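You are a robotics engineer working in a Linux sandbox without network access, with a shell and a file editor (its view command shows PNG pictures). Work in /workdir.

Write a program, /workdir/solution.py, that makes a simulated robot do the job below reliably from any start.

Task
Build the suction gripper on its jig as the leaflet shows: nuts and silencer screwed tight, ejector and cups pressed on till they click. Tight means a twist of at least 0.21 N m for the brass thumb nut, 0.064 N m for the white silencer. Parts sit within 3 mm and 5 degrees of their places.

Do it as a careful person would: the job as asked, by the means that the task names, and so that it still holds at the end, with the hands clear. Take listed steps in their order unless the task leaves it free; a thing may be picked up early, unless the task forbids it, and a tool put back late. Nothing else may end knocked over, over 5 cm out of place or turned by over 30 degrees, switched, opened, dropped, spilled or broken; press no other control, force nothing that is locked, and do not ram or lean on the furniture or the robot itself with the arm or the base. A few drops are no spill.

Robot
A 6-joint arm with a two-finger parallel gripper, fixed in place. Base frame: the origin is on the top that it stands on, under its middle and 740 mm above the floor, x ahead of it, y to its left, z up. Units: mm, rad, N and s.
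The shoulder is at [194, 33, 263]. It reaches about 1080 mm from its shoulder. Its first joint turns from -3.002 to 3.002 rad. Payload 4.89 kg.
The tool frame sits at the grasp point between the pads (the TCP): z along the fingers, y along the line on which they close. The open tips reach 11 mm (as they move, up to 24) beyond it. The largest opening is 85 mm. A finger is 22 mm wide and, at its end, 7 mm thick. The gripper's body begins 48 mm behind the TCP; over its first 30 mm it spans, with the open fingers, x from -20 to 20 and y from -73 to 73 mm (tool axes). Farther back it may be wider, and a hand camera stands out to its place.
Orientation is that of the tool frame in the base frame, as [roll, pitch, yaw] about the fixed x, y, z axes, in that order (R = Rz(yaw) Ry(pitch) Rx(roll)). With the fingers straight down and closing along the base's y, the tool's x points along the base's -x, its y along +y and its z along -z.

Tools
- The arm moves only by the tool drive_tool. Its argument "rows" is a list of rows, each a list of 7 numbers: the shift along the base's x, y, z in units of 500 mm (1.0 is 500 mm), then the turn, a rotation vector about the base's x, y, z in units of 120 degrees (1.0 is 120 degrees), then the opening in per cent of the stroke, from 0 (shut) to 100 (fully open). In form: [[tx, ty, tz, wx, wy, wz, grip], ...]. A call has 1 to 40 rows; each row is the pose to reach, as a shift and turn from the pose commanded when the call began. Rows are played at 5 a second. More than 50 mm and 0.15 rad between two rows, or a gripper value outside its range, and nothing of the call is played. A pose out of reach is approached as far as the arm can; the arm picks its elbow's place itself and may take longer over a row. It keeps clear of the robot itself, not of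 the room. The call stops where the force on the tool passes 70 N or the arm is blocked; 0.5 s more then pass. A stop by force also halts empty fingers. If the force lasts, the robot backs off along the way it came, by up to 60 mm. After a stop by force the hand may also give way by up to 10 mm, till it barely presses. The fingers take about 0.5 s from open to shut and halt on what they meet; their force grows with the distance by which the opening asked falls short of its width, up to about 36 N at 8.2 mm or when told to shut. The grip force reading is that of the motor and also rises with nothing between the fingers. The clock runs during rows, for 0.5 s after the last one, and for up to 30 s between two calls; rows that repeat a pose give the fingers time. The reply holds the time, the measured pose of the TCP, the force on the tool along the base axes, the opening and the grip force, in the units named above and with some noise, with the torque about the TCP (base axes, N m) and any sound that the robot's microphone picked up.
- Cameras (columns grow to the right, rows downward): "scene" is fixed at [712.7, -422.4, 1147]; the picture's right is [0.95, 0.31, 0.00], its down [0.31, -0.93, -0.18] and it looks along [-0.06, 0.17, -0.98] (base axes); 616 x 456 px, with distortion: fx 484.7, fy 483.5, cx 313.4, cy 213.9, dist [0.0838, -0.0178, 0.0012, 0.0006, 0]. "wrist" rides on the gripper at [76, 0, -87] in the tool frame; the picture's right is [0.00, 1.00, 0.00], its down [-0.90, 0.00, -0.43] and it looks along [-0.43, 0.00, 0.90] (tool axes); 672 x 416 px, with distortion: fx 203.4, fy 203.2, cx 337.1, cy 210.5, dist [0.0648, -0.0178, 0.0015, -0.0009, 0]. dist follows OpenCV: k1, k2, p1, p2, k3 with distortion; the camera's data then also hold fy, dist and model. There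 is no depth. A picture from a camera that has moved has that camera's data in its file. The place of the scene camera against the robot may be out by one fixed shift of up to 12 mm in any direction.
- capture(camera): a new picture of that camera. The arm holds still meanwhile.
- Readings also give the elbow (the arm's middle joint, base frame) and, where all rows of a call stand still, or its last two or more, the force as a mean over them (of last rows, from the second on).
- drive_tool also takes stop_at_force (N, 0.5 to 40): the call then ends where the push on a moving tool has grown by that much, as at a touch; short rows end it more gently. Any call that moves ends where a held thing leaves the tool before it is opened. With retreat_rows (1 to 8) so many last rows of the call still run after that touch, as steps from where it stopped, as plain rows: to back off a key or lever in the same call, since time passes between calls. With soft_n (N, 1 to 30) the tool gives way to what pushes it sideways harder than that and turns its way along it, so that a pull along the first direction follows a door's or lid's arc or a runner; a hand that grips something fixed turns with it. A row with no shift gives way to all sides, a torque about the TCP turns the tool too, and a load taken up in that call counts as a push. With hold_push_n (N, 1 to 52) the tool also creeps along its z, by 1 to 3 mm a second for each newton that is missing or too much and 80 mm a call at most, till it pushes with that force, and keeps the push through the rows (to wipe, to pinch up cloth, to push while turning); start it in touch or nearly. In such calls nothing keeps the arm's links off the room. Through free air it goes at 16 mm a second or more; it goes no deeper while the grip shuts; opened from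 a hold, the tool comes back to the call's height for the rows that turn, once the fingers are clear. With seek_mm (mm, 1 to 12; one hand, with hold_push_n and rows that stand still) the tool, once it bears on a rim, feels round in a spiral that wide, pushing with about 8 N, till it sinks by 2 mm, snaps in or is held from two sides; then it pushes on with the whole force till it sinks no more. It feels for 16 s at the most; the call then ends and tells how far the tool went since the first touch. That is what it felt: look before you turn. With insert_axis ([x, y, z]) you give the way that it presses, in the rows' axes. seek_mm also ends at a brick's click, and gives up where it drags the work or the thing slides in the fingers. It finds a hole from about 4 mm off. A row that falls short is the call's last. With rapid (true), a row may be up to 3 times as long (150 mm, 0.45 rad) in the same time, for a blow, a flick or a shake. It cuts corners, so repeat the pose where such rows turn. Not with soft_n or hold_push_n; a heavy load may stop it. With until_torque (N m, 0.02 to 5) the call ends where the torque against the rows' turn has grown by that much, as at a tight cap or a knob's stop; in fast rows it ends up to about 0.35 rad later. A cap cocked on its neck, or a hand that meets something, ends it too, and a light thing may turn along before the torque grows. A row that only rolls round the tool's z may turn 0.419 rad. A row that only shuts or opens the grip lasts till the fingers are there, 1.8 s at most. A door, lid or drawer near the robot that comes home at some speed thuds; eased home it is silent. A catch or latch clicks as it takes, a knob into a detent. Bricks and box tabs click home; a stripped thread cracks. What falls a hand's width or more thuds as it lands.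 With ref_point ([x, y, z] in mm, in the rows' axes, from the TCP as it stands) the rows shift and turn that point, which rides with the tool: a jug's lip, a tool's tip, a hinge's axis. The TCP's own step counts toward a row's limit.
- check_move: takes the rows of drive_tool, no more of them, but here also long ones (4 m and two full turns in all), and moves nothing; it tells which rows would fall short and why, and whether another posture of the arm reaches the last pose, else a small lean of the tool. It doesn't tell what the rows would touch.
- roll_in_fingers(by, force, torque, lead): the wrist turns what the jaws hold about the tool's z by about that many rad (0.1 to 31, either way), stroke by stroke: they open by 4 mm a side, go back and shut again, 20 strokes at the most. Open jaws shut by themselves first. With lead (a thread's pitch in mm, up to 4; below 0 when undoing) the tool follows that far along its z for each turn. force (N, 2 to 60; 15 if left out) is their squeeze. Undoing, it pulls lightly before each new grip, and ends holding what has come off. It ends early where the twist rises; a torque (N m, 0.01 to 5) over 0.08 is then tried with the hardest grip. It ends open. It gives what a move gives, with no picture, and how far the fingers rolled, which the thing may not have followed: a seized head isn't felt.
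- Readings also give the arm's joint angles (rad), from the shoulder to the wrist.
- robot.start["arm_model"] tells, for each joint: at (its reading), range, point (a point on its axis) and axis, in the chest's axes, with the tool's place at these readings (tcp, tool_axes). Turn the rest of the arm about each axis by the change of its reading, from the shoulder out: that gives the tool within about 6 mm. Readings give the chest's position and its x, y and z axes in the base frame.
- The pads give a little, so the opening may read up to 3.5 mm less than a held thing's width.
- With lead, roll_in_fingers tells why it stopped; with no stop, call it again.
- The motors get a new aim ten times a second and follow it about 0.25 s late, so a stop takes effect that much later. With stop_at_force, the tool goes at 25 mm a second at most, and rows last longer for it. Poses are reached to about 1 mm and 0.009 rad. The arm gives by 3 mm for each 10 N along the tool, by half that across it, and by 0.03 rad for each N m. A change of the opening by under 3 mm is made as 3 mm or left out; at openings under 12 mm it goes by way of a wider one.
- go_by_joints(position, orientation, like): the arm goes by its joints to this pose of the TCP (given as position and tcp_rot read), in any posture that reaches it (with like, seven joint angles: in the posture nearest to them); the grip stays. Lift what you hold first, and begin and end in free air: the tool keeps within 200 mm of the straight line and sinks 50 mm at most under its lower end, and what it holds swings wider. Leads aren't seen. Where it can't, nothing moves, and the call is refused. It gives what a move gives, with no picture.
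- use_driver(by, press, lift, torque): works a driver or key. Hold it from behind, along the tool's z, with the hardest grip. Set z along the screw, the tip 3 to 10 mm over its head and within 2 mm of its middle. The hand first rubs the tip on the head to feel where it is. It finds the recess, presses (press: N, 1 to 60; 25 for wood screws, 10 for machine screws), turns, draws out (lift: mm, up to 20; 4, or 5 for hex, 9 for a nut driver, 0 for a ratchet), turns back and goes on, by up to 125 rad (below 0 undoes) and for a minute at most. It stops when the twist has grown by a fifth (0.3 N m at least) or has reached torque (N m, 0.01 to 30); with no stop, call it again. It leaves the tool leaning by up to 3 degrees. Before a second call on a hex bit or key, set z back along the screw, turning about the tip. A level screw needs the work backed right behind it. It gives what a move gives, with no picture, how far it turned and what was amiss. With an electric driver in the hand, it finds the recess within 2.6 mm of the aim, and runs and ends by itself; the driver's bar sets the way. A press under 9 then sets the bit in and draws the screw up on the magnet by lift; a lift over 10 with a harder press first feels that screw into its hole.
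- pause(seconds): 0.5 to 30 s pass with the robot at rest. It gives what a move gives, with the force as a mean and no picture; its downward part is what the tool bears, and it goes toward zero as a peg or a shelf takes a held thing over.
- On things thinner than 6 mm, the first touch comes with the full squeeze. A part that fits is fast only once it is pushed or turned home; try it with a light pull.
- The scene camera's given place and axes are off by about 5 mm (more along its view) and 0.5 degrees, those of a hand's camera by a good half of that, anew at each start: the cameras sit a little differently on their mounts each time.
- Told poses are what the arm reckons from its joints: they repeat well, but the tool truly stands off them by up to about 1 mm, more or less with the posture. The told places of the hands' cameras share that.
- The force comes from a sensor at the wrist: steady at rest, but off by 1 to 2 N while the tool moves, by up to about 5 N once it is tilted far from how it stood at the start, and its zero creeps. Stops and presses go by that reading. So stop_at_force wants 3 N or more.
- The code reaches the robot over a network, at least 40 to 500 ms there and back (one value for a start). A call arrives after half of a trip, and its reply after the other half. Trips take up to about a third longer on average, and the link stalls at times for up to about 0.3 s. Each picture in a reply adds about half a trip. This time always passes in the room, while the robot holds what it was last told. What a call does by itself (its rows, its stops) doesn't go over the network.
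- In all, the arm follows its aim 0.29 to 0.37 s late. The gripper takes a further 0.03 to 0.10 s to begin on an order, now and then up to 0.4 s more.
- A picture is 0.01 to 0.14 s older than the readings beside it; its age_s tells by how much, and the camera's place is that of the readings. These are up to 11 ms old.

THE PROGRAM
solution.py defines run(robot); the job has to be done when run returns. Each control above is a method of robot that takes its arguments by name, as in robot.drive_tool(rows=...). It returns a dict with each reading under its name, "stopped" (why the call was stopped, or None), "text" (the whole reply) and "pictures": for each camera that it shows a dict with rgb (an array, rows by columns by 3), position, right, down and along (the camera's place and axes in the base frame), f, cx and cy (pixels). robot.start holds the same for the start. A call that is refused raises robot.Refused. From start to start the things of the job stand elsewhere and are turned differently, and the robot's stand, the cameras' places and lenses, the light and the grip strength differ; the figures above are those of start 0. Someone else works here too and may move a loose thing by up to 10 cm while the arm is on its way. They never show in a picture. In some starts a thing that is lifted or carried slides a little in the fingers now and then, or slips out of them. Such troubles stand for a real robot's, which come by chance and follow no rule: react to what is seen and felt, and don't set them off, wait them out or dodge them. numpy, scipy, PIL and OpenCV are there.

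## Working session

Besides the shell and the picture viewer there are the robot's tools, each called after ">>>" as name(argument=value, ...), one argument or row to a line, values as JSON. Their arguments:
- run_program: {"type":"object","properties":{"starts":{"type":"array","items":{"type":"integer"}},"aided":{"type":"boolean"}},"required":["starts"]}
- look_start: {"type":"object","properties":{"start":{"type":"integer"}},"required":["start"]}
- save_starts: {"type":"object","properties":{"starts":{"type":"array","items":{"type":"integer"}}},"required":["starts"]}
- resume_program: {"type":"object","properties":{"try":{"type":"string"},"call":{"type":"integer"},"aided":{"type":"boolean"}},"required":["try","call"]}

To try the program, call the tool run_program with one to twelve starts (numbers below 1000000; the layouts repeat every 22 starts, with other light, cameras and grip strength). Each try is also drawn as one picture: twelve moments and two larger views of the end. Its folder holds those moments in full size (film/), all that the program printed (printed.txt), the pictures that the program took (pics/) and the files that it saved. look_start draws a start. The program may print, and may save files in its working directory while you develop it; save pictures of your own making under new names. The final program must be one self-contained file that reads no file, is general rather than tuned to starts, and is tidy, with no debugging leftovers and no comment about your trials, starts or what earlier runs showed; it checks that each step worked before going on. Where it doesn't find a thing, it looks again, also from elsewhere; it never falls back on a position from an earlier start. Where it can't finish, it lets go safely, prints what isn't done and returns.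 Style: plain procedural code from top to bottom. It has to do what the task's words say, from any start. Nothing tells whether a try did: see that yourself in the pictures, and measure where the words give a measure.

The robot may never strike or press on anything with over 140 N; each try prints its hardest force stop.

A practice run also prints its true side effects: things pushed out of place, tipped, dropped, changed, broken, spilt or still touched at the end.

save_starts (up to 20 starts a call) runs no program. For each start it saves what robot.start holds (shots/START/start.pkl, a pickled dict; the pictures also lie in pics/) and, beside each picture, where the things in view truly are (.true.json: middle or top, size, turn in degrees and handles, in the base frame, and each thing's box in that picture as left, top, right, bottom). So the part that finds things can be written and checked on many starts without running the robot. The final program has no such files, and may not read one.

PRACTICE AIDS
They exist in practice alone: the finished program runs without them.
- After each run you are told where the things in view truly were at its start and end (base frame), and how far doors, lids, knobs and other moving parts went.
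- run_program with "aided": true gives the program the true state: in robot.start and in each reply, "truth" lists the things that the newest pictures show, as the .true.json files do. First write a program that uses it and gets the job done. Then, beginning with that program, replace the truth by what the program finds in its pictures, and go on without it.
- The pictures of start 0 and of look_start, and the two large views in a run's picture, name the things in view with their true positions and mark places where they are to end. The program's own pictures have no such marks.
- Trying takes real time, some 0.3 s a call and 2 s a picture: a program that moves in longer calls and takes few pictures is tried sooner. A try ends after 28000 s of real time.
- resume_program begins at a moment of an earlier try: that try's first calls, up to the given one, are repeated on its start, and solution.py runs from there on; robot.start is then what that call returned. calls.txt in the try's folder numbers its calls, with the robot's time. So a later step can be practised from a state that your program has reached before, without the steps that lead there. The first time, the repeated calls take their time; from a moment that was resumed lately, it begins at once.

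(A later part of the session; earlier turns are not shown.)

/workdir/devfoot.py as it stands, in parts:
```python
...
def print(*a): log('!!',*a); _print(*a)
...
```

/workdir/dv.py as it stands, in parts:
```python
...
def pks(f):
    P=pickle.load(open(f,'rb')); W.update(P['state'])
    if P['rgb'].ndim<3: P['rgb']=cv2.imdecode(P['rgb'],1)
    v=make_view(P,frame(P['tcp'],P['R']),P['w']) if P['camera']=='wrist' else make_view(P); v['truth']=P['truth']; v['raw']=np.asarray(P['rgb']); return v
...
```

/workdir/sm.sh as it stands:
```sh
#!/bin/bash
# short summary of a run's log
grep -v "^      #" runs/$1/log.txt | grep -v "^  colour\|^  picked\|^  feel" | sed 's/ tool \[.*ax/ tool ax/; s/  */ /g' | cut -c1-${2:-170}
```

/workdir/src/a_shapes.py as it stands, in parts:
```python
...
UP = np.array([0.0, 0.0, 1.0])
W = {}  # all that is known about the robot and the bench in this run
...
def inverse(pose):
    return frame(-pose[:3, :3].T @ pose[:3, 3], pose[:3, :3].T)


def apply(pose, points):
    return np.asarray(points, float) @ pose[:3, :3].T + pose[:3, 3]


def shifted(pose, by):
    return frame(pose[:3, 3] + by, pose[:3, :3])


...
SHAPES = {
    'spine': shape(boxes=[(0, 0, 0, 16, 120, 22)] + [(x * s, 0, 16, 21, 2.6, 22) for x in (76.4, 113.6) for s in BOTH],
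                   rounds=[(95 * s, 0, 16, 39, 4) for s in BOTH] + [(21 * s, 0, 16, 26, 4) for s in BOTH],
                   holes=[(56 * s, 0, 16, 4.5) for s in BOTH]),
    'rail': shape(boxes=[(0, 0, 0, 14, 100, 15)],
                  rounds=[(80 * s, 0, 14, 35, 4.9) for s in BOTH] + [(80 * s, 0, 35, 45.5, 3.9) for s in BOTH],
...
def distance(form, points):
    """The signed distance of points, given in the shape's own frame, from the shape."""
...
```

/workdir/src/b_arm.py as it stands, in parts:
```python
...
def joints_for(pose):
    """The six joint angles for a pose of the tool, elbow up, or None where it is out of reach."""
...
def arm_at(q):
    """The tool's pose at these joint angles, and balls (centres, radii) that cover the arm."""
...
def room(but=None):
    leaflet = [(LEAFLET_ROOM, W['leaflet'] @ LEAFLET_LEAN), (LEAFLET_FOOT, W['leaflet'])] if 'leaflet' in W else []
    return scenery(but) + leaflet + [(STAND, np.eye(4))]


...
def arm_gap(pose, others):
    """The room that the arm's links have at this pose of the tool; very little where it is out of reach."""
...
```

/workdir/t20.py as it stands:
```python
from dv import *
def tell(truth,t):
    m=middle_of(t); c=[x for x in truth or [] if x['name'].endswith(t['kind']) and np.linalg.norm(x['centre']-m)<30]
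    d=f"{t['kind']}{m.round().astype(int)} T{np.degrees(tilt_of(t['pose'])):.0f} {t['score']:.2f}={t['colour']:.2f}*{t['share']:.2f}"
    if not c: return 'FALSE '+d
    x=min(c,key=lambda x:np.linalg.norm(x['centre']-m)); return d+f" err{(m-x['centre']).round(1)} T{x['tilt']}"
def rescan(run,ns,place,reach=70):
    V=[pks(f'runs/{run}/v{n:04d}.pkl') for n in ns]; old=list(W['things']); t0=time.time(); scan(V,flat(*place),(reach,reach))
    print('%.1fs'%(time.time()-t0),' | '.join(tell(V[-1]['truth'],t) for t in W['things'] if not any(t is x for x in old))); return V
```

```bash
cd /workdir; ./sm.sh 026_start51 150 | grep -v "^ in_hand"
```

```text
== find_bench call 0 t0 real 0
 calibrate True [ 600.1 -160.1 0. ] y0.2 ax[0. 0. 1.] eye [-4.61 1.58 -7.12] [ 0.19 0.54 -0.75]
 leaflet True [577. 48.8 0. ] y6.1 ax[0. 0. 1.] -> [585.8 57. 1.4] y5.5 ax[ 0. -0.01 1. ]
 scan: rail[ 308 -129 23] T0 0.78=0.85*0.69 err[ 0.2 -0.5 -0.4] T0 | rail[ 406 -109 22] T0 0.78=0.85*0.70 err[-0.4 -0.2 -0.7] T0 | sleeve[ 815 -347 11
== clear_jig call 39 t72.5 real 78
 scan: cup[ 654 -116 27] T0 0.66=0.89*0.55 err[-0. -0.1 -0.3] T0
 pick cup[ 654 -116 27] T0 0.66=0.89*0.55 err[-0. -0.1 -0.3] T0 tool ax[ 0. -0. -1.] open 52
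 let go cup [ 570.7 -340.6 0. ] y-30.3 ax[0. 0. 1.] tool ax [ 0. -0. -1.]
== mount spine call 60 t130.8 real 123
 scan: spine[ 367 -319 19] T0 0.65=0.76*0.62 err[ 0.9 0.1 -0.6] T0
 pick spine[ 367 -319 19] T0 0.65=0.76*0.62 err[ 0.9 0.1 -0.6] T0 tool ax[-0. -0. -1.] open 56
 in after 3 calls at [ 0.4 0.2 -0. ]
 let go spine [ 600.5 -160. 40. ] y-179.9 ax[-0. 0.01 1. ] tool ax [ 0. -0.01 -1. ]
== mount rail call 83 t174.6 real 157
 scan: rail[ 308 -128 23] T0 0.76=0.87*0.64 err[ 0.4 -0. -0.3] T0
 pick rail[ 308 -128 23] T0 0.76=0.87*0.64 err[ 0.4 -0. -0.3] T0 tool ax[-0.03 0.2 -0.98] open 42
 let go rail [ 300.1 -160.9 -0.5] y98.6 ax[-0. -0. 1.] tool ax [-0.03 0.21 -0.98]
 scan: rail[365 -51 22] T0 0.81=0.87*0.70 err[-0.6 -0.2 -0.6] T0
 scan: rail[366 -52 23] T0 0.81=0.85*0.73 err[-0.3 -0.7 -0.4] T0 | rail[ 300 -162 23] T0 0.78=0.85*0.69 err[ 0.4 -0.8 -0.3] T0
 scan: rail[366 -51 23] T0 0.86=0.87*0.77 err[-0.4 -0.1 -0.3] T0
 pick rail[366 -51 23] T0 0.86=0.87*0.77 err[-0.4 -0.1 -0.3] T0 tool ax[ 0. 0. -1.] open 42
 in after 3 calls at [ 0.3 0.1 -0.4]
 let go rail [ 695.1 -159.7 55.6] y90.0 ax[-0. -0. 1.] tool ax [ 0. -0. -1.]
== mount rail call 141 t288.2 real 250
 scan: rail[ 300 -162 23] T0 0.78=0.88*0.65 err[-0.1 -0.7 -0.5] T0
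 pick rail[ 300 -162 23] T0 0.78=0.88*0.65 err[-0.1 -0.7 -0.5] T0 tool ax[-0. -0. -1.] open 42
 in after 4 calls at [ 0.1 -0.3 -1. ]
 let go rail [ 505.2 -160.2 55.2] y90.6 ax[0. 0. 1.] tool ax [-0. -0. -1.]
== mount nut call 170 t343.9 real 296
 scan: sleeve[ 680 -354 11] T0 0.85=0.91*0.80 err[-0. -0.4 -0.2] T0 | nut[ 626 -311 8] T0 0.76=0.83*0.78 err[-0.4 0.1 -0.2] T0 | cup[ 570 -341 17] T0 
 pick nut[ 626 -311 8] T0 0.76=0.83*0.78 err[-0.4 0.1 -0.2] T0 tool ax[-0. 0. -1.] open 42
 in after 3 calls at [0.3 0.3 6.9]
 screwed 7.5
== mount nut call 196 t548.3 real 515
 scan: nut[ 886 -155 16] T0 0.76=0.86*0.74 err[ 0.1 -0.1 0.1] T0
 pick nut[ 886 -155 16] T0 0.76=0.86*0.74 err[ 0.1 -0.1 0.1] T0 tool ax[ 0. 0. -1.] open 42
 in after 3 calls at [ 0.9 -0.2 6.7]
 screwed 7.7
== mount ejector call 222 t763.6 real 747
 scan: ejector[203 -85 13] T0 0.87=0.88*0.78 err[-0.5 0.2 -0.2] T0
 pick ejector[203 -85 13] T0 0.87=0.88*0.78 err[-0.5 0.2 -0.2] T0 tool ax[-0.51 -0.24 -0.83] open 42
 let go ejector [ 300. -161.2 -0.4] y25.6 ax[0. 0. 1.] tool ax [-0.51 -0.25 -0.83]
 scan: ejector[ 301 -160 13] T0 0.85=0.87*0.77 err[ 0.3 -0.4 -0.1] T0
 pick ejector[ 301 -160 13] T0 0.85=0.87*0.77 err[ 0.3 -0.4 -0.1] T0 tool ax[ 0. -0. -1.] open 42
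 in after 3 calls at [0.1 0.3 1.1]
 let go ejector [ 600. -160. 55.9] y179.5 ax[ 0. -0. 1.] tool ax [-0. 0. -1.]
== mount silencer call 273 t862.2 real 859
 scan: silencer[1080 2 11] T90 0.22=0.53*0.24 err[ 1.2 -1.5 -0.1] T90
 scan: silencer[1079 4 11] T90 0.38=0.62*0.43 err[-0.5 -0.4 -0. ] T90
 scan: silencer[1083 1 11] T90 0.25=0.53*0.28 err[ 4.3 -3.2 -0. ] T90
 scan: silencer[1079 3 11] T90 0.33=0.59*0.38 err[-0.3 -0.6 -0.1] T90
 scan: silencer[1084 0 11] T90 0.22=0.53*0.24 err[ 5.5 -3.6 -0.1] T90
 scan: silencer[1078 3 11] T90 0.35=0.59*0.42 err[-0.7 -0.9 -0. ] T90
 scan: sleeve[ 815 -347 11] T0 0.78=0.89*0.74 err[ 0.7 -0.3 -0.1] T0 | sleeve[ 878 -367 11] T0 0.73=0.86*0.70 err[-0.1 -0.2 0. ] T0 | sleeve[ 680 -355
 scan: silencer[1079 4 11] T90 0.43=0.69*0.46 err[ 0.1 -0.3 -0.2] T90
 pick silencer[1079 4 11] T90 0.43=0.69*0.46 err[ 0.1 -0.3 -0.2] T90 tool ax[ 0.48 -0.29 -0.83] open 34
 let go silencer [360.2 -71.3 -0.8] y-95.5 ax[-0. 0. 1.] tool ax [ 0.41 0.72 -0.57]
 scan: silencer[360 -72 17] T0 0.37=0.58*0.43 err[ 0.7 -0.8 0. ] T0
 pick silencer[360 -72 17] T0 0.37=0.58*0.43 err[ 0.7 -0.8 0. ] T0 tool ax[ 0. -0. -1.] open 34
 in after 4 calls at [0.3 1. 1.5]
 screwed 2.7
== mount sleeve call 382 t1151.8 real 1191
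 scan: sleeve[ 878 -366 11] T0 0.85=0.92*0.80 err[-0.3 0.6 -0.2] T0 | sleeve[ 814 -347 11] T0 0.81=0.93*0.72 err[-0.4 -0.1 -0.2] T0
 pick sleeve[ 814 -347 11] T0 0.81=0.93*0.72 err[-0.4 -0.1 -0.2] T0 tool ax[ 0. -0. -1.] open 33
 in after 3 calls at [ 0.7 0.1 -1.5]
 let go sleeve [ 694.6 -241.1 68.5] y-0.6 ax[ 0. -0. 1.] tool ax [-0. 0. -1.]
== mount sleeve call 405 t1196.9 real 1238
 scan: sleeve[ 878 -367 11] T0 0.81=0.93*0.72 err[-0.5 0.2 -0.3] T0
 pick sleeve[ 878 -367 11] T0 0.81=0.93*0.72 err[-0.5 0.2 -0.3] T0 tool ax[ 0. -0. -1.] open 33
 in after 3 calls at [ 0.6 -0.2 -1.6]
 let go sleeve [695.7 -81.9 68.4] y14.8 ax[0. 0.01 1. ] tool ax [-0. -0.01 -1. ]
== mount sleeve call 428 t1242.2 real 1287
 scan: sleeve[ 680 -354 11] T0 0.79=0.93*0.70 err[-0.3 -0.3 -0.1] T0
 pick sleeve[ 680 -354 11] T0 0.79=0.93*0.70 err[-0.3 -0.3 -0.1] T0 tool ax[ 0. -0. -1.] open 33
 in after 4 calls at [ 0.7 -0. -1.8]
 let go sleeve [ 504.1 -239.8 68.4] y-0.6 ax[ 0. -0. 1.] tool ax [-0. 0. -1.]
== mount sleeve call 453 t1288.8 real 1339
 scan: cup[ 764 -207 24] T152 0.65=0.86*0.62 err[0.2 0.4 0.3] T152 | sleeve[ 751 -254 10] T90 0.61=0.91*0.52 err[-0.6 0. 0.3] T90
 pick sleeve[ 751 -254 10] T90 0.61=0.91*0.52 err[-0.6 0. 0.3] T90 tool ax[-0.56 -0.06 -0.83] open 27
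 let go sleeve [ 691. -339.9 -1.1] y13.0 ax[-0. -0. 1.] tool ax [ 0.67 0.46 -0.58]
 scan: sleeve[ 690 -340 11] T0 0.82=0.92*0.74 err[ 0. 0. -0.2] T0
 pick sleeve[ 690 -340 11] T0 0.82=0.92*0.74 err[ 0. 0. -0.2] T0 tool ax[ 0. 0. -1.] open 33
 in after 3 calls at [ 0.6 0.4 -2. ]
 let go sleeve [506.1 -79.4 68. ] y14.6 ax[0. 0. 1.] tool ax [ 0. -0. -1.]
== mount cup call 508 t1398.4 real 1458
 scan: cup[1008 -255 25] T0 0.78=0.85*0.79 err[ 0.2 -0.1 -0.3] T0
 pick cup[1008 -255 25] T0 0.78=0.85*0.79 err[ 0.2 -0.1 -0.3] T0 tool ax[ 0.34 0.19 -0.92] open 52
 let go cup [ 690.1 -339.9 0.2] y-0.0 ax[0. 0. 1.] tool ax [ 0.34 0.19 -0.92]
 scan: cup[ 690 -339 17] T0 0.82=0.88*0.81 err[ 0. -0.4 -0.5] T0
 pick cup[ 690 -339 17] T0 0.82=0.88*0.81 err[ 0. -0.4 -0.5] T0 tool ax[ 0. 0. -1.] open 52
!! Trying again: the cup does not go in.
 let go cup [ 390.8 -310.5 0.3] y-30.0 ax[ 0. -0. 1.] tool ax [-0. 0.01 -1. ]
 scan: cup[ 389 -306 16] T0 0.80=0.89*0.77 err[-0.5 -0.5 -0.6] T0
 pick cup[ 389 -306 16] T0 0.80=0.89*0.77 err[-0.5 -0.5 -0.6] T0 tool ax[-0. 0. -1.] open 52
 in after 4 calls at [ 0.4 -0.3 1.9]
 let go cup [ 694. -241.6 92.1] y29.8 ax[-0. -0. 1.] tool ax [ 0.02 0.05 -1. ]
== mount cup call 631 t1656.5 real 1796
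 scan: cup[ 570 -341 17] T0 0.82=0.88*0.80 err[ 0.2 -0.5 -0.4] T0
 pick cup[ 570 -341 17] T0 0.82=0.88*0.80 err[ 0.2 -0.5 -0.4] T0 tool ax[ 0. 0. -1.] open 52
 in after 8 calls at [-0.3 0.5 0.5]
 let go cup [695.7 -80.4 90.8] y30.1 ax[-0.01 -0. 1. ] tool ax [ 0.06 -0.01 -1. ]
== mount cup call 661 t1715.1 real 1874
 scan: cup[ 766 -199 31] T152 0.33=0.76*0.26 err[2.2 7.9 6.6] T152
 pick cup[ 766 -199 31] T152 0.33=0.76*0.26 err[2.2 7.9 6.6] T152 tool ax[-0.31 0.65 -0.7 ] open 46
!! Trying again: the cup is not where it was.
 scan: cup[823 -19 17] T0 0.74=0.86*0.71 err[ 0.3 -0.1 -0.3] T0
 pick cup[823 -19 17] T0 0.74=0.86*0.71 err[ 0.3 -0.1 -0.3] T0 tool ax[ 0. -0. -1.] open 52
 in after 37 calls at [ 2. -1. -0.7]
 let go cup [ 506.2 -241.8 89. ] y-29.8 ax[-0.01 0.01 1. ] tool ax [ 0.01 -0.01 -1. ]
== mount cup call 737 t1893.6 real 2118
 scan: cup[ 764 -207 24] T152 0.62=0.87*0.57 err[0.3 0.4 0.2] T152
 pick cup[ 764 -207 24] T152 0.62=0.87*0.57 err[0.3 0.4 0.2] T152 tool ax[-0.68 -0.23 -0.7 ] open 52
!! Trying again: the fingers did not close on the cup.
 scan: cup[ 763 -206 24] T180 0.34=0.73*0.28 err[ 3. -0.3 1.3] T161
 pick cup[ 763 -206 24] T180 0.34=0.73*0.28 err[ 3. -0.3 1.3] T161 tool ax[-0.4 -0.4 -0.83] open 52
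!! Trying again: the cup is not where it was.
 scan: cup[ 759 -204 22] T154 0.40=0.84*0.34 err[-1.2 1.6 -0.8] T161
 pick cup[ 759 -204 22] T154 0.40=0.84*0.34 err[-1.2 1.6 -0.8] T161 tool ax[-0.7 -0.17 -0.7 ] open 52
!! Trying again: the cup has left the fingers.
 scan: cup[ 738 -184 18] T54 0.27=0.61*0.26 err[ 8.3 3.9 -0.9] T89
 scan: cup[ 733 -188 26] T180 0.25=0.68*0.18 err[2.9 0.2 7.4] T89
 scan: cup[ 737 -188 19] T26 0.36=0.65*0.38 err[ 7. -0.1 -0.3] T89
 scan: cup[ 739 -187 20] T53 0.26=0.66*0.24 err[8.5 1.4 0.7] T89
 pick cup[ 739 -187 20] T53 0.26=0.66*0.24 err[8.5 1.4 0.7] T89 tool ax[ 0. 0. -1.] open 46
 let go cup [ 691. -339.7 2.7] y-19.8 ax[-0. -0. 1.] tool ax [-0.72 0.02 -0.69]
 scan: cup[ 708 -341 19] T180 0.60=0.85*0.64 err[-0.4 0.7 1.9] T180
 pick cup[ 708 -341 19] T180 0.60=0.85*0.64 err[-0.4 0.7 1.9] T180 tool ax[ 0.56 0.09 -0.83] open 52
!! Trying again: the fingers did not close on the cup.
 scan: cup[ 709 -342 17] T180 0.65=0.88*0.60 err[ 0.6 -0.2 -0.2] T180
 pick cup[ 709 -342 17] T180 0.65=0.88*0.60 err[ 0.6 -0.2 -0.2] T180 tool ax[ 0.56 0.1 -0.83] open 52
!! Trying again: the fingers did not close on the cup.
 scan: cup[ 709 -342 17] T180 0.65=0.88*0.60 err[-0.1 -0.3 -0.3] T180
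 pick cup[ 709 -342 17] T180 0.65=0.88*0.60 err[-0.1 -0.3 -0.3] T180 tool ax[ 0.56 0.1 -0.83] open 52
!! Trying again: the fingers did not close on the cup.
 scan: cup[ 709 -342 17] T180 0.66=0.88*0.62 err[ 0.3 -0.3 -0.3] T180
 pick cup[ 709 -342 17] T180 0.66=0.88*0.62 err[ 0.3 -0.3 -0.3] T180 tool ax[ 0.56 0.1 -0.83] open 52
!! Trying again: the fingers did not close on the cup.
!! Giving up: the fingers did not close on the cup.
!! Not fitted: 1 x cup.
real 2396.0974357128143
```

```bash
cd /workdir; L=runs/026_start51/log.txt; awk '/== mount cup call 508/,/== mount cup call 661/' $L | grep -v capture | grep -v "w85" | sed 's/      #/#/; s/stopped in row/r/; s/ drive//; s/ t[0-9.]* / /' | cut -c1-130 | awk 'NR>22' | head -130
```

```text
#529 1  p[685.3, -342.5, 66.4] F[0.8, 0.7, -0.7] w33.2/5.3
#530 5 [5] p[685.1, -342.6, 44.5] F[1.2, 0.3, -0.5] w33.2/5.0
#531 10 [3.5] p[685.0, -342.7, 36.6] F[1.1, 0.4, -0.2] w33.2/5.8 r 8: FORCE
  let go cup [ 690.1 -339.9    0.2] y-0.0 ax[0. 0. 1.] tool ax [ 0.34  0.19 -0.92]
#532 3  p[685.1, -342.6, 36.6] F[0.8, 0.7, -0.6] w50.4/0.0
#533 3  p[685.4, -342.5, 86.7] F[1.2, 0.7, -1.4] w50.4/0.1
  scan: cup[ 690 -339   17] T0 0.82=0.88*0.81 err[ 0.  -0.4 -0.5] T0
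  pick cup[ 690 -339   17] T0 0.82=0.88*0.81 err[ 0.  -0.4 -0.5] T0 tool [ 690.  -339.4   36.5] y150.0 ax[ 0.  0. -1.] open 52
#540 3  p[690.3, -339.3, 86.5] F[0.3, 0.5, -0.2] w52.4/0.0
#541 1  p[690.3, -339.3, 86.6] F[0.3, 0.8, 0.0] w52.4/0.0
  colour cup 0.88 [ 690.1 -339.6   -0.1] y-0.8 ax[-0. -0.  1.] err[ 0.1 -0.6 -0.5] T0
#543 1  p[690.5, -339.1, 56.5] F[0.2, 0.4, 0.4] w52.4/0.1
#544 1  p[689.9, -340.1, 56.4] F[0.3, 0.7, 0.2] w52.4/0.1
#545 1  p[689.9, -340.1, 56.4] F[0.4, 0.5, 0.2] w52.4/0.1
#546 1  p[690.5, -339.2, 56.3] F[0.1, -0.1, 0.5] w52.4/0.1
#547 4 [6] p[690.6, -339.1, 37.1] F[0.7, 0.4, 0.1] w52.4/0.1
#548 3  p[690.9, -339.6, 38.1] F[-0.2, 1.3, 3.1] w31.6/8.1
#549 3  p[690.7, -339.4, 86.4] F[0.7, 0.5, -0.2] w31.6/7.7
  picked w31.6 in_hand [ 0.5  0.  38.2] y150.4 ax[ 0.01 -0.   -1.  ]
#550 5  p[696.0, -241.5, 169.4] F[0.3, 0.1, 0.0] w31.6/7.7
#551 1  p[696.0, -241.6, 169.3] F[0.4, 0.3, -0.3] w31.6/7.5
  in_hand moved [-0.3  0.  -0. ] [0. 0. 0.] err[ 0.6 -0.4 -0.3] T0
  feel cup [ 694.3 -241.5  130.2] y150.2 ax[-0.  0. -1.]
#553 1  p[696.1, -238.6, 147.3] F[0.1, 0.6, 0.2] w31.6/7.5
#554 8 [3.5] p[696.7, -238.6, 140.0] F[0.6, 0.1, 0.9] w31.6/8.4 r 7: FORCE
#555 13 [3.5] p[694.5, -241.7, 139.2] F[0.9, 0.9, 1.1] w31.2/7.8 r 10: FORCE
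#556 13 [3.5] p[694.2, -241.0, 139.5] F[0.7, -0.6, 0.4] w31.6/8.3 r 9: FORCE
#557 13 [3.5] p[693.6, -241.8, 139.4] F[1.0, 1.2, 0.3] w31.2/8.0 r 9: FORCE
#558 13 [3.5] p[694.2, -241.0, 139.3] F[0.2, -0.4, 0.6] w31.2/8.0 r 9: FORCE
#559 13 [3.5] p[695.6, -241.3, 140.0] F[0.4, 0.7, 0.9] w31.6/8.2 r 9: FORCE
#560 13 [3.5] p[695.0, -241.9, 139.2] F[0.7, 0.2, 0.9] w31.2/8.2 r 9: FORCE
#561 13 [3.5] p[693.7, -243.5, 140.2] F[0.5, 0.4, 0.7] w31.6/8.6 r 9: FORCE
#562 13 [3.5] p[694.7, -242.0, 139.2] F[1.4, 1.0, 0.6] w31.2/7.4 r 9: FORCE
#563 13 [3.5] p[694.6, -240.5, 140.0] F[0.1, 0.4, 0.9] w31.2/8.4 r 8: FORCE
#564 13 [3.5] p[693.2, -241.0, 140.3] F[0.4, 0.3, 0.7] w31.6/8.2 r 9: FORCE
#565 13 [3.5] p[694.2, -242.7, 140.0] F[0.3, 0.5, 1.2] w31.6/8.4 r 9: FORCE
#566 13 [3.5] p[693.3, -242.1, 140.0] F[0.4, 0.5, 0.8] w31.6/8.5 r 9: FORCE
#567 13 [3.5] p[693.0, -239.6, 140.1] F[0.4, 0.7, 1.2] w31.6/7.8 r 9: FORCE
#568 13 [3.5] p[695.9, -241.1, 140.3] F[0.3, 0.6, 0.8] w31.6/7.9 r 9: FORCE
#569 13 [3.5] p[694.8, -242.9, 140.1] F[0.6, 0.3, 1.0] w31.6/8.6 r 9: FORCE
#570 13 [3.5] p[694.0, -240.3, 140.2] F[0.7, 0.6, 0.9] w31.6/8.0 r 9: FORCE
#571 13 [3.5] p[695.2, -239.6, 140.2] F[0.4, 0.7, 0.5] w31.6/8.2 r 8: FORCE
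#572 13 [3.5] p[696.6, -243.1, 138.9] F[0.7, 0.4, 0.9] w31.2/7.6 r 10: FORCE
#573 13 [3.5] p[694.7, -240.3, 140.3] F[0.5, 0.1, 0.9] w31.6/8.0 r 9: FORCE
#574 13 [3.5] p[696.1, -242.8, 139.0] F[0.8, 0.6, 1.2] w31.2/7.9 r 10: FORCE
#575 13 [3.5] p[692.4, -241.2, 140.2] F[0.6, 0.6, 0.4] w31.6/8.0 r 8: FORCE
#576 13 [3.5] p[694.7, -241.0, 140.0] F[0.4, 0.4, 0.3] w31.6/7.5 r 8: FORCE
#577 13 [3.5] p[692.7, -242.7, 140.4] F[0.8, 0.7, 1.0] w31.6/8.4 r 9: FORCE
#578 13 [3.5] p[696.4, -242.5, 139.0] F[0.4, -0.4, 0.6] w31.2/7.8 r 9: FORCE
#579 13 [3.5] p[694.9, -241.6, 139.8] F[0.4, 0.7, 1.0] w31.6/8.3 r 9: FORCE
#580 13 [3.5] p[696.1, -239.9, 140.0] F[0.6, 0.3, 0.6] w31.6/7.8 r 9: FORCE
#581 13 [3.5] p[693.2, -241.1, 140.3] F[0.6, 0.5, 0.8] w31.6/8.2 r 9: FORCE
#582 13 [3.5] p[695.2, -241.6, 140.2] F[0.2, 0.6, 0.8] w31.6/8.1 r 9: FORCE
#583 13 [3.5] p[694.3, -240.3, 140.4] F[0.7, 0.5, 1.2] w31.6/8.5 r 9: FORCE
#584 13 [3.5] p[693.6, -242.5, 140.2] F[0.6, 0.4, 0.7] w31.6/8.3 r 8: FORCE
#585 13 [3.5] p[695.8, -242.0, 140.3] F[0.4, 0.1, 0.5] w31.6/8.0 r 8: FORCE
#586 13 [3.5] p[694.2, -239.4, 140.5] F[0.6, 0.6, 1.0] w31.6/8.0 r 8: FORCE
#587 13 [3.5] p[694.7, -242.9, 140.3] F[0.6, 0.1, 0.9] w31.6/7.6 r 8: FORCE
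#588 13 [3.5] p[693.6, -241.1, 140.4] F[0.1, 0.4, 1.0] w31.6/8.3 r 9: FORCE
#589 13 [3.5] p[691.8, -239.6, 140.7] F[0.3, 0.7, 0.4] w31.6/8.2 r 9: FORCE
#590 13 [3.5] p[696.0, -240.1, 140.3] F[0.5, 0.7, 0.8] w31.6/7.9 r 8: FORCE
#591 13 [3.5] p[692.7, -242.9, 140.4] F[0.6, 0.9, 1.1] w31.6/8.1 r 9: FORCE
#592 13 [3.5] p[692.5, -239.7, 140.8] F[0.6, 0.6, 0.8] w31.6/8.5 r 8: FORCE
#593 13 [3.5] p[692.8, -242.1, 140.6] F[0.5, 0.2, 0.9] w31.6/8.4 r 8: FORCE
#594 13 [3.5] p[694.3, -243.7, 140.1] F[0.6, 0.0, 0.5] w31.6/8.1 r 9: FORCE
!! Trying again: the cup does not go in.
#595 5  p[693.9, -243.7, 190.2] F[0.5, 0.3, -0.6] w31.6/8.1
#596 10  p[391.1, -310.6, 88.2] F[0.7, 0.3, 0.3] w31.6/8.0
#597 1  p[391.3, -310.5, 88.2] F[0.9, 0.3, 0.0] w31.6/8.3
  in_hand moved [ 0.2 -0.  -0. ] [ 0. -0.  0.] err[ 1.  -1.9 -1.4] T9
#599 1  p[391.0, -311.5, 68.0] F[0.6, 0.5, -0.1] w31.6/8.4
#600 5 [5] p[391.0, -311.0, 46.2] F[0.6, 0.2, -0.1] w31.6/8.4
#601 10 [3.5] p[391.1, -311.1, 38.5] F[0.5, 0.2, 0.8] w31.6/8.7 r 8: FORCE
  let go cup [ 390.8 -310.5    0.3] y-30.0 ax[ 0. -0.  1.] tool ax [-0.    0.01 -1.  ]
#602 3  p[391.1, -311.1, 38.5] F[0.5, 0.4, 0.4] w50.4/0.0
#603 3  p[391.0, -310.6, 88.5] F[0.2, 0.4, -0.1] w50.4/0.0
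  scan: cup[ 389 -306   16] T0 0.80=0.89*0.77 err[-0.5 -0.5 -0.6] T0
  pick cup[ 389 -306   16] T0 0.80=0.89*0.77 err[-0.5 -0.5 -0.6] T0 tool [ 388.5 -305.5   36.5] y-135.0 ax[-0.  0. -1.] open 52
#610 3  p[388.9, -305.7, 86.3] F[0.5, 0.2, 0.1] w52.4/0.0
#611 1  p[388.8, -305.7, 86.4] F[0.2, 0.3, 0.1] w52.4/0.0
  colour cup 0.88 [ 388.3 -305.8   -0.1] y-0.5 ax[0. 0. 1.] err[-0.7 -0.8 -0.5] T0
#613 1  p[388.0, -305.6, 56.3] F[0.5, 0.6, 0.8] w52.4/0.0
#614 1  p[388.8, -305.9, 56.3] F[0.3, 0.6, 0.6] w52.4/0.0
#615 4 [6] p[388.7, -305.9, 36.6] F[0.7, 0.3, 0.1] w52.4/0.1
#616 3  p[388.6, -305.8, 36.3] F[0.6, 0.3, 0.4] w34.8/3.7 r 3: the held thing left the tool
#617 4  p[388.6, -305.7, 36.6] F[0.6, 0.5, 1.2] w32.0/6.7
#618 3  p[388.7, -305.7, 86.6] F[0.5, 0.4, -0.4] w32.0/6.1
  picked w32.0 in_hand [ 0.3 -0.  36.7] y-134.6 ax[-0.  0. -1.]
#619 10  p[694.3, -240.6, 167.4] F[0.1, 0.0, -0.1] w32.0/6.7
#620 1  p[694.1, -240.9, 167.5] F[0.0, 0.3, -0.1] w32.0/6.4
  in_hand moved [ 0.5  0.  -1.1] [-0.   2.7  0. ] err[0.1 0.1 0.4] T0
  feel cup [ 693.5 -242.2  127.7] y-104.8 ax[ 0.01  0.05 -1.  ]
#622 1  p[689.8, -241.7, 144.9] F[0.8, 0.5, 0.1] w32.0/7.2
#623 8 [3.5] p[690.3, -241.2, 138.5] F[0.4, 0.4, 0.6] w32.0/7.5 r 6: FORCE
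#624 13 [3.5] p[693.8, -243.1, 136.9] F[0.7, 0.6, 0.0] w36.4/15.0 r 10: FORCE
#625 5 [10] p[693.9, -242.5, 129.6] F[0.6, 0.7, 2.5] w38.4/38.8
  in after 4 calls at [ 0.4 -0.3  1.9]
#626 3  p[693.9, -242.5, 129.6] F[0.8, 0.6, 2.8] w38.4/38.9
#627 14 [28] p[693.6, -242.6, 127.8] F[0.9, 1.2, 1.6] w38.4/39.1 heard: snap r 14: FORCE
  let go cup [ 694.  -241.6   92.1] y29.8 ax[-0. -0.  1.] tool ax [ 0.02  0.05 -1.  ]
#628 3  p[693.9, -242.7, 126.8] F[1.0, 0.6, 0.3] w50.0/0.0
#629 3  p[693.5, -242.6, 177.1] F[0.6, 0.2, -0.3] w50.0/0.1
#630 1  p[693.5, -242.6, 176.9] F[0.6, 0.1, -0.5] w50.0/0.1
  colour cup 0.86 [ 693.9 -241.    92. ] y29.8 ax[-0. -0.  1.] err[-0.1  0.  -0.4] T0
== mount cup call 631 real 1796
#632 6  p[567.6, -344.8, 99.9] F[1.2, 0.9, -0.1] w84.8/0.1
#633 1  p[567.6, -344.7, 99.9] F[1.1, 0.9, 0.0] w84.8/0.0
#635 16  p[566.9, -336.0, 100.4] F[0.8, -0.3, 0.1] w84.8/0.0
#636 1  p[566.9, -336.0, 100.4] F[0.7, -0.2, 0.4] w84.8/0.0
  scan: cup[ 570 -341   17] T0 0.82=0.88*0.80 err[ 0.2 -0.5 -0.4] T0
  pick cup[ 570 -341   17] T0 0.82=0.88*0.80 err[ 0.2 -0.5 -0.4] T0 tool [ 570.2 -340.5   36.6] y135.0 ax[ 0.  0. -1.] open 52
#638 3  p[569.9, -340.4, 85.8] F[0.7, 0.5, 0.1] w52.0/0.1
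#639 1  p[569.9, -340.2, 85.8] F[0.6, 0.5, 0.0] w52.0/0.1
  colour cup 0.87 [ 569.9 -340.3   -0. ] y-0.3 ax[ 0. -0.  1.] err[-0.1 -0.3 -0.4] T0
#641 1  p[570.1, -340.2, 56.2] F[0.3, 1.0, 0.4] w52.0/0.0
#642 4 [6] p[569.9, -339.8, 36.1] F[0.3, 0.9, 0.4] w52.0/0.0
#643 3  p[569.9, -339.8, 36.8] F[0.0, 0.8, 3.2] w32.8/6.0
#644 3  p[570.0, -340.0, 86.1] F[0.7, 0.7, -0.5] w32.8/5.3
  picked w32.8 in_hand [-0.3  0.  36.8] y135.0 ax[-0. -0. -1.]
#645 9  p[693.8, -80.8, 167.1] F[0.4, 0.3, -0.5] w32.8/5.6
#646 1  p[693.7, -81.3, 167.1] F[0.4, 0.3, -0.2] w32.8/4.9
  in_hand moved [0.6 0.  0.3] [ 0.   2.5 -0. ] err[ 0.3 -0.4 -0.5] T0
  feel cup [693.3 -80.8 129.2] y164.9 ax[ 0.04 -0.01 -1.  ]
#648 1  p[694.2, -76.9, 146.0] F[0.2, 0.4, 0.1] w32.8/5.0
#649 8 [3.5] p[694.1, -77.2, 139.1] F[0.7, 0.8, 1.1] w32.8/5.7 r 7: FORCE
#650 13 [3.5] p[693.8, -81.0, 137.9] F[0.7, 0.7, 1.1] w32.8/4.9 r 9: FORCE
#651 13 [3.5] p[692.9, -80.5, 137.9] F[0.4, -0.1, 0.5] w32.8/5.4 r 10: FORCE
#652 13 [3.5] p[692.6, -81.3, 138.4] F[0.5, 0.6, 0.0] w32.8/5.9 r 9: FORCE
#653 13 [3.5] p[694.3, -79.9, 139.1] F[0.1, 0.3, 0.9] w32.8/5.7 r 8: FORCE
#654 13 [3.5] p[693.2, -80.8, 137.3] F[0.3, 0.3, 0.0] w37.6/19.4 r 10: FORCE
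```

```bash
cd /workdir; L=runs/026_start51/log.txt; awk '/== mount cup call 737/,/Giving/' $L | grep -v capture | grep -v "w8[45]" | grep -v scan | sed 's/      #/#/; s/stopped in row/r/; s/ drive//; s/ t[0-9.]* / /' | cut -c1-170 | head -75; echo; awk '/== mount silencer/,/Trying/' runs/026_start57/log.txt | grep -v capture | sed 's/      #/#/; s/stopped in row/r/; s/ drive//; s/ t[0-9.]* / /' | cut -c1-190 | tail -12
```

```text
== mount cup call 737 real 2118
  pick cup[ 764 -207   24] T152 0.62=0.87*0.57 err[0.3 0.4 0.2] T152 tool [ 777.4 -202.6   34.4] y18.9 ax[-0.68 -0.23 -0.7 ] open 52
#745 14  p[776.5, -202.2, 84.4] F[-0.4, 1.6, 2.3] w52.4/0.1
#746 1  p[776.5, -202.3, 84.4] F[-0.5, 1.7, 2.7] w52.4/0.0
  colour cup 0.71 [ 756.  -206.4   38.6] y152.4 ax[ 0.47 -0.02 -0.88] err[-0.1  0.3 -0. ] T152
#748 1  p[776.6, -202.6, 54.6] F[-1.3, 2.0, 2.8] w52.4/0.0
#749 1  p[776.8, -202.5, 53.6] F[-1.2, 1.6, 2.3] w52.4/0.0
#750 4 [6] p[777.1, -202.7, 33.7] F[-0.6, 1.7, 2.4] w52.4/0.1
#751 3  p[777.1, -202.2, 35.3] F[-1.7, 2.6, 5.5] w31.2/2.6
!! Trying again: the fingers did not close on the cup.
#752 3  p[776.7, -203.1, 34.2] F[-1.0, 2.1, 2.8] w45.6/0.0
#753 5  p[777.1, -202.9, 83.6] F[-1.2, 1.9, 2.1] w45.6/0.1
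  pick cup[ 763 -206   24] T180 0.34=0.73*0.28 err[ 3.  -0.3  1.3] T161 tool [ 771.6 -197.7   34.8] y45.0 ax[-0.4  -0.4  -0.83] open 52
#760 11  p[771.1, -196.7, 84.6] F[-1.1, 0.9, 1.7] w52.4/0.1
#761 1  p[771.1, -196.9, 84.7] F[-1.3, 1.2, 1.5] w52.4/0.1
!! Trying again: the cup is not where it was.
#763 3  p[771.1, -196.9, 84.7] F[-1.4, 1.2, 1.4] w52.4/0.2
  pick cup[ 759 -204   22] T154 0.40=0.84*0.34 err[-1.2  1.6 -0.8] T161 tool [ 774.1 -201.2   34.4] y13.8 ax[-0.7  -0.17 -0.7 ] open 52
#770 21  p[778.1, -203.4, 98.3] F[-0.2, 1.6, 2.7] w52.4/0.1
#771 2  p[773.4, -200.2, 84.9] F[-0.8, 1.9, 3.2] w52.4/0.2
#772 1  p[773.5, -200.2, 85.0] F[-1.0, 2.1, 3.1] w52.4/0.0
  colour cup 0.69 [ 754.1 -206.5   37.1] y148.1 ax[ 0.44 -0.03 -0.9 ] err[ 1.4 -0.9 -0.8] T161
#774 2  p[774.9, -200.3, 54.5] F[-1.2, 1.8, 2.9] w52.4/0.0
#775 1  p[776.3, -199.8, 54.7] F[-1.1, 1.6, 2.5] w52.4/0.1
#776 1  p[775.8, -201.0, 54.7] F[-1.3, 1.6, 3.0] w52.4/0.0
#777 4 [6] p[775.8, -200.9, 34.4] F[-1.1, 1.8, 2.9] w52.4/0.0
#778 3  p[775.9, -200.7, 35.2] F[-1.7, 1.9, 5.6] w30.8/3.2
#779 3  p[775.9, -200.6, 84.2] F[-1.2, 1.7, 2.2] w30.4/2.1
!! Trying again: the cup has left the fingers.
#780 3  p[775.9, -200.7, 84.0] F[-1.1, 1.7, 2.3] w46.4/0.1
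  pick cup[ 739 -187   20] T53 0.26=0.66*0.24 err[8.5 1.4 0.7] T89 tool [ 734.2 -190.6   41.8] y-176.4 ax[ 0.  0. -1.] open 46
#808 7  p[733.3, -190.2, 91.7] F[0.7, 1.2, 0.1] w46.4/0.0
#809 1  p[733.3, -190.2, 91.6] F[0.8, 1.4, 0.0] w46.4/0.0
  colour cup 0.69 [ 750.9 -175.8    9.8] y-20.7 ax[-0.64 -0.49  0.6 ] err[10.3  4.1  0.7] T89
#811 1  p[735.3, -186.1, 62.7] F[0.5, 1.2, 0.2] w46.0/0.0
#812 1  p[735.7, -187.7, 61.4] F[0.6, 1.2, 0.4] w46.4/0.1
#813 1  p[735.8, -187.7, 61.6] F[0.5, 1.2, 0.3] w46.4/0.0
#814 4 [6] p[735.0, -187.3, 41.7] F[0.6, 1.5, 0.4] w46.0/0.0
#815 3  p[736.0, -187.3, 41.8] F[0.4, 1.2, 0.1] w34.0/10.7 r 3: the held thing left the tool
#816 4  p[736.1, -187.4, 41.9] F[0.4, 1.1, 0.2] w32.8/4.3
#817 3  p[735.6, -187.4, 91.8] F[0.6, 1.2, -0.6] w32.5/4.3
  picked w32.5 in_hand [-16.2  -0.   33.7] y-154.6 ax[ 0.72  0.   -0.69]
#818 9  p[702.9, -340.1, 84.4] F[-0.2, 1.7, 2.8] w32.5/4.5
#819 1  p[703.2, -340.1, 84.6] F[-0.2, 1.9, 2.7] w32.5/4.5
  in_hand moved [-0. -0. -0.] [-0.  0. -0.] err[ 5.1  2.3 -5.8] T134
#821 1  p[703.4, -340.2, 65.5] F[-0.1, 2.1, 2.7] w32.5/4.8
#822 5 [5] p[703.2, -340.2, 42.1] F[-0.2, 1.9, 2.8] w32.5/4.2
#823 10 [3.5] p[704.0, -340.1, 37.7] F[-0.3, 2.3, 2.9] w32.5/4.8 r 7: FORCE
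  let go cup [ 691.  -339.7    2.7] y-19.8 ax[-0. -0.  1.] tool ax [-0.72  0.02 -0.69]
#824 3  p[704.0, -340.1, 37.7] F[-0.3, 2.5, 2.9] w50.0/0.0
#825 3  p[703.2, -339.8, 87.7] F[-0.7, 2.2, 2.3] w50.0/0.1
  pick cup[ 708 -341   19] T180 0.60=0.85*0.64 err[-0.4  0.7  1.9] T180 tool [ 695.6 -343.4   29.3] y-169.8 ax[ 0.56  0.09 -0.83] open 52
#832 12  p[695.1, -343.5, 79.6] F[1.4, 2.0, -0.9] w52.0/0.1
#833 1  p[695.0, -343.5, 79.6] F[1.3, 2.4, -1.0] w52.0/0.1
  colour cup 0.82 [ 706.9 -342.3   35.2] y0.8 ax[ 0. -0. -1.] err[-1.  -0.3  1.6] T180
#835 1  p[694.4, -344.5, 49.2] F[1.1, 1.6, -0.8] w52.0/0.0
#836 1  p[694.7, -344.3, 49.2] F[1.5, 1.7, -0.9] w52.0/0.1
#837 4 [6] p[694.9, -344.5, 29.6] F[1.2, 1.8, -0.9] w52.0/0.1
#838 3  p[694.8, -344.5, 29.6] F[1.2, 1.9, -0.4] w31.6/0.9
!! Trying again: the fingers did not close on the cup.
#839 3  p[694.8, -344.4, 29.6] F[1.1, 1.9, -1.1] w46.4/0.1
#840 6  p[694.5, -344.5, 78.9] F[1.4, 1.7, -1.2] w46.4/0.1
  pick cup[ 709 -342   17] T180 0.65=0.88*0.60 err[ 0.6 -0.2 -0.2] T180 tool [ 696.6 -344.3   27.3] y-170.0 ax[ 0.56  0.1  -0.83] open 52
#847 15  p[695.3, -344.7, 77.1] F[1.8, 1.7, -1.4] w52.4/0.0
#848 1  p[695.4, -344.7, 77.1] F[2.0, 1.5, -1.2] w52.4/0.1
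  colour cup 0.85 [ 708.9 -342.    33.7] y0.3 ax[-0. -0. -1.] err[0.9 0.  0.1] T180
#850 1  p[696.6, -343.9, 47.8] F[1.2, 1.8, -1.1] w52.4/0.1
#851 4 [6] p[696.6, -344.0, 28.1] F[1.3, 1.5, -1.1] w52.4/0.0
#852 3  p[696.3, -344.0, 28.2] F[1.5, 1.6, -1.0] w31.6/0.6 r 3: the held thing left the tool
#853 4  p[696.3, -344.0, 28.2] F[1.6, 1.6, -1.1] w31.6/1.0
!! Trying again: the fingers did not close on the cup.
#854 3  p[696.3, -344.0, 28.2] F[1.6, 1.5, -0.9] w46.4/0.1
#855 5  p[696.1, -343.7, 78.0] F[1.6, 1.5, -1.4] w46.4/0.1
  pick cup[ 709 -342   17] T180 0.65=0.88*0.60 err[-0.1 -0.3 -0.3] T180 tool [ 696.8 -344.4   27.3] y-170.0 ax[ 0.56  0.1  -0.83] open 52
#862 15  p[696.9, -344.1, 77.2] F[1.2, 1.4, -1.6] w52.4/0.1

#306 6  p[1071.6, -135.0, 83.1] F[-0.2, 0.0, -0.3] w85.2/0.0
#307 1  p[1071.7, -135.1, 83.3] F[-0.1, -0.1, -0.4] w85.2/0.1
  scan: silencer[1103 -134   13] T90 0.37=0.63*0.42 err[ 2.3 -1.9  0.6] T94
  pick silencer[1103 -134   13] T90 0.37=0.63*0.42 err[ 2.3 -1.9  0.6] T94 tool [1096.  -133.2   28.3] y174.2 ax[ 0.71 -0.07 -0.7 ] open 34
#309 20  p[1093.3, -133.9, 98.9] F[-0.6, 0.1, -0.9] w34.0/0.0
#310 5  p[1096.2, -133.2, 78.3] F[-1.0, -0.2, -0.5] w34.0/0.1
#311 1  p[1096.3, -133.3, 78.3] F[-0.9, -0.1, -0.7] w34.0/0.1
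  colour silencer 0.29 [1087.7 -132.    12.4] y86.3 ax[ 0.99 -0.14 -0.  ] err[ 3.6 -2.3  0.4] T94
#313 1  p[1098.5, -133.0, 47.4] F[-0.9, -0.4, -0.9] w34.0/0.0
#314 1  p[1097.1, -133.3, 48.5] F[-0.6, 0.1, -0.3] w34.0/0.1
#315 4 [6] p[1099.7, -134.2, 40.2] F[-0.8, 0.2, -0.4] w34.0/0.0 the forearm leant on something, up to 36 N hardest press of base, trunk or arm so far: 36 N
!! Trying again: the fingers met something above the silencer.
```

```bash
cd /workdir; grep -h "leant\|blocked\|hardest" runs/02[4-6]*/log.txt | cut -c1-220 | head; cat > t21.py <<'EOF'
from t20 import *
v=pks('runs/026_start57/v0312.pkl'); W['robot']=None
tool=v['tool']; 
for dz in (0,-38,-50):
    T=shifted(tool,dz*UP); q=joints_for(T); _,c,r=arm_at(q); print(T[:3,3],q,arm_gap(T,room()))
    for f,p in room():
        d=distance(f,apply(inverse(p),c))-r
        if d.min()<30: print('  ',[k for k in SHAPES if SHAPES[k] is f],p[:3,3],d.min().round(1),d.argmin(),c[d.argmin()])
print(np.c_[c,r][19:].round())
print(W['leaflet'][:3,3],W['jig'][:3,3])
EOF
python3 t21.py
```

```text
      #289 drive 11  t893.1 p[1042.4, 40.9, 78.6] F[-0.3, 0.1, -0.7] w85.2/0.0 the upper arm leant on something, up to 4 N
      #290 drive 1  t894.3 p[1042.4, 40.6, 78.4] F[-0.2, -0.1, -0.4] w85.2/0.0 the upper arm leant on something, up to 4 N
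      #292 drive 5  t897.5 p[1004.7, 77.2, 171.3] F[0.1, 0.2, -0.4] w85.2/0.0 the upper arm leant on something, up to 4 N
      #315 drive 4 [6] t839.4 p[1099.7, -134.2, 40.2] F[-0.8, 0.2, -0.4] w34.0/0.0 the forearm leant on something, up to 36 N hardest press of base, trunk or arm so far: 36 N
      #316 drive 3  t840.7 p[1099.8, -135.6, 40.6] F[-0.4, 0.5, -0.4] w36.7/0.1 the forearm leant on something, up to 46 N hardest press of base, trunk or arm so far: 46 N
      #317 drive 5  t842.5 p[1097.1, -133.0, 78.3] F[-0.9, 0.1, -1.0] w36.7/0.1 the forearm leant on something, up to 39 N hardest press of base, trunk or arm so far: 46 N
      #318 drive 4  t844.7 p[1054.4, -121.7, 79.5] F[-0.6, -0.1, -0.6] w84.8/0.1 hardest press of base, trunk or arm so far: 46 N
      #319 drive 1  t845.6 p[1054.4, -121.7, 79.2] F[-0.4, -0.1, -0.6] w84.8/0.0 hardest press of base, trunk or arm so far: 46 N
      #321 drive 20  t851.0 p[1061.1, -133.3, 98.9] F[-0.8, 0.0, -0.5] w84.8/0.2 hardest press of base, trunk or arm so far: 46 N
      #322 drive 4  t852.5 p[1061.7, -134.3, 85.3] F[-0.4, -0.3, -0.3] w84.8/0.1 hardest press of base, trunk or arm so far: 46 N
[1096.3 -133.3   78.3] [-0.29  1.46  0.46  2.71  1.43 -0.13] 40.0
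   [] [0. 0. 0.] -38.0 16 [ 88.45  95.87 263.  ]
[1096.3 -133.3   40.3] [-0.29  1.53  0.4   2.72  1.43 -0.13] 19.7101343769043
   ['rail'] [ 744.98 -110.23   56.01] 19.7 35 [ 766.16 -202.24  159.85]
   [] [0. 0. 0.] -38.0 16 [ 88.45  95.87 263.  ]
[1096.3 -133.3   28.3] [-0.29  1.56  0.38  2.73  1.43 -0.13] 8.630760649643975
   ['rail'] [ 744.98 -110.23   56.01] 8.6 35 [ 766.2  -202.25  147.95]
   [] [0. 0. 0.] -38.0 16 [ 88.45  95.87 263.  ]
[[ 469. -114.  267.   60.]
 [ 480.  -80.  267.   60.]
 [ 490.  -46.  267.   60.]
 [ 500.  -11.  267.   60.]
 [ 510.   23.  267.   60.]
 [ 469. -114.  267.   42.]
 [ 496. -122.  256.   42.]
 [ 523. -130.  245.   42.]
 [ 550. -138.  235.   42.]
 [ 577. -146.  224.   42.]
 [ 604. -154.  213.   42.]
 [ 631. -162.  202.   42.]
 [ 658. -170.  191.   42.]
 [ 685. -178.  180.   42.]
 [ 712. -186.  170.   42.]
 [ 739. -194.  159.   42.]
 [ 766. -202.  148.   42.]
 [ 793. -210.  137.   42.]
 [ 820. -218.  126.   42.]
 [ 814. -239.  126.   45.]
 [ 822. -211.  126.   45.]
 [ 831. -182.  126.   45.]
 [ 839. -154.  126.   45.]
 [ 848. -125.  126.   45.]
 [ 856.  -97.  126.   45.]
 [ 846.  -94.  116.   43.]
 [ 866.  -99.  136.   43.]
 [ 885. -105.  156.   43.]
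 [ 904. -111.  177.   43.]
 [ 924. -117.  197.   43.]
 [ 910. -115.  211.   42.]
 [ 938. -118.  183.   42.]
 [ 967. -121.  155.   42.]]
[661.08 126.12   0.15] [ 650.6  -110.69    0.  ]
```

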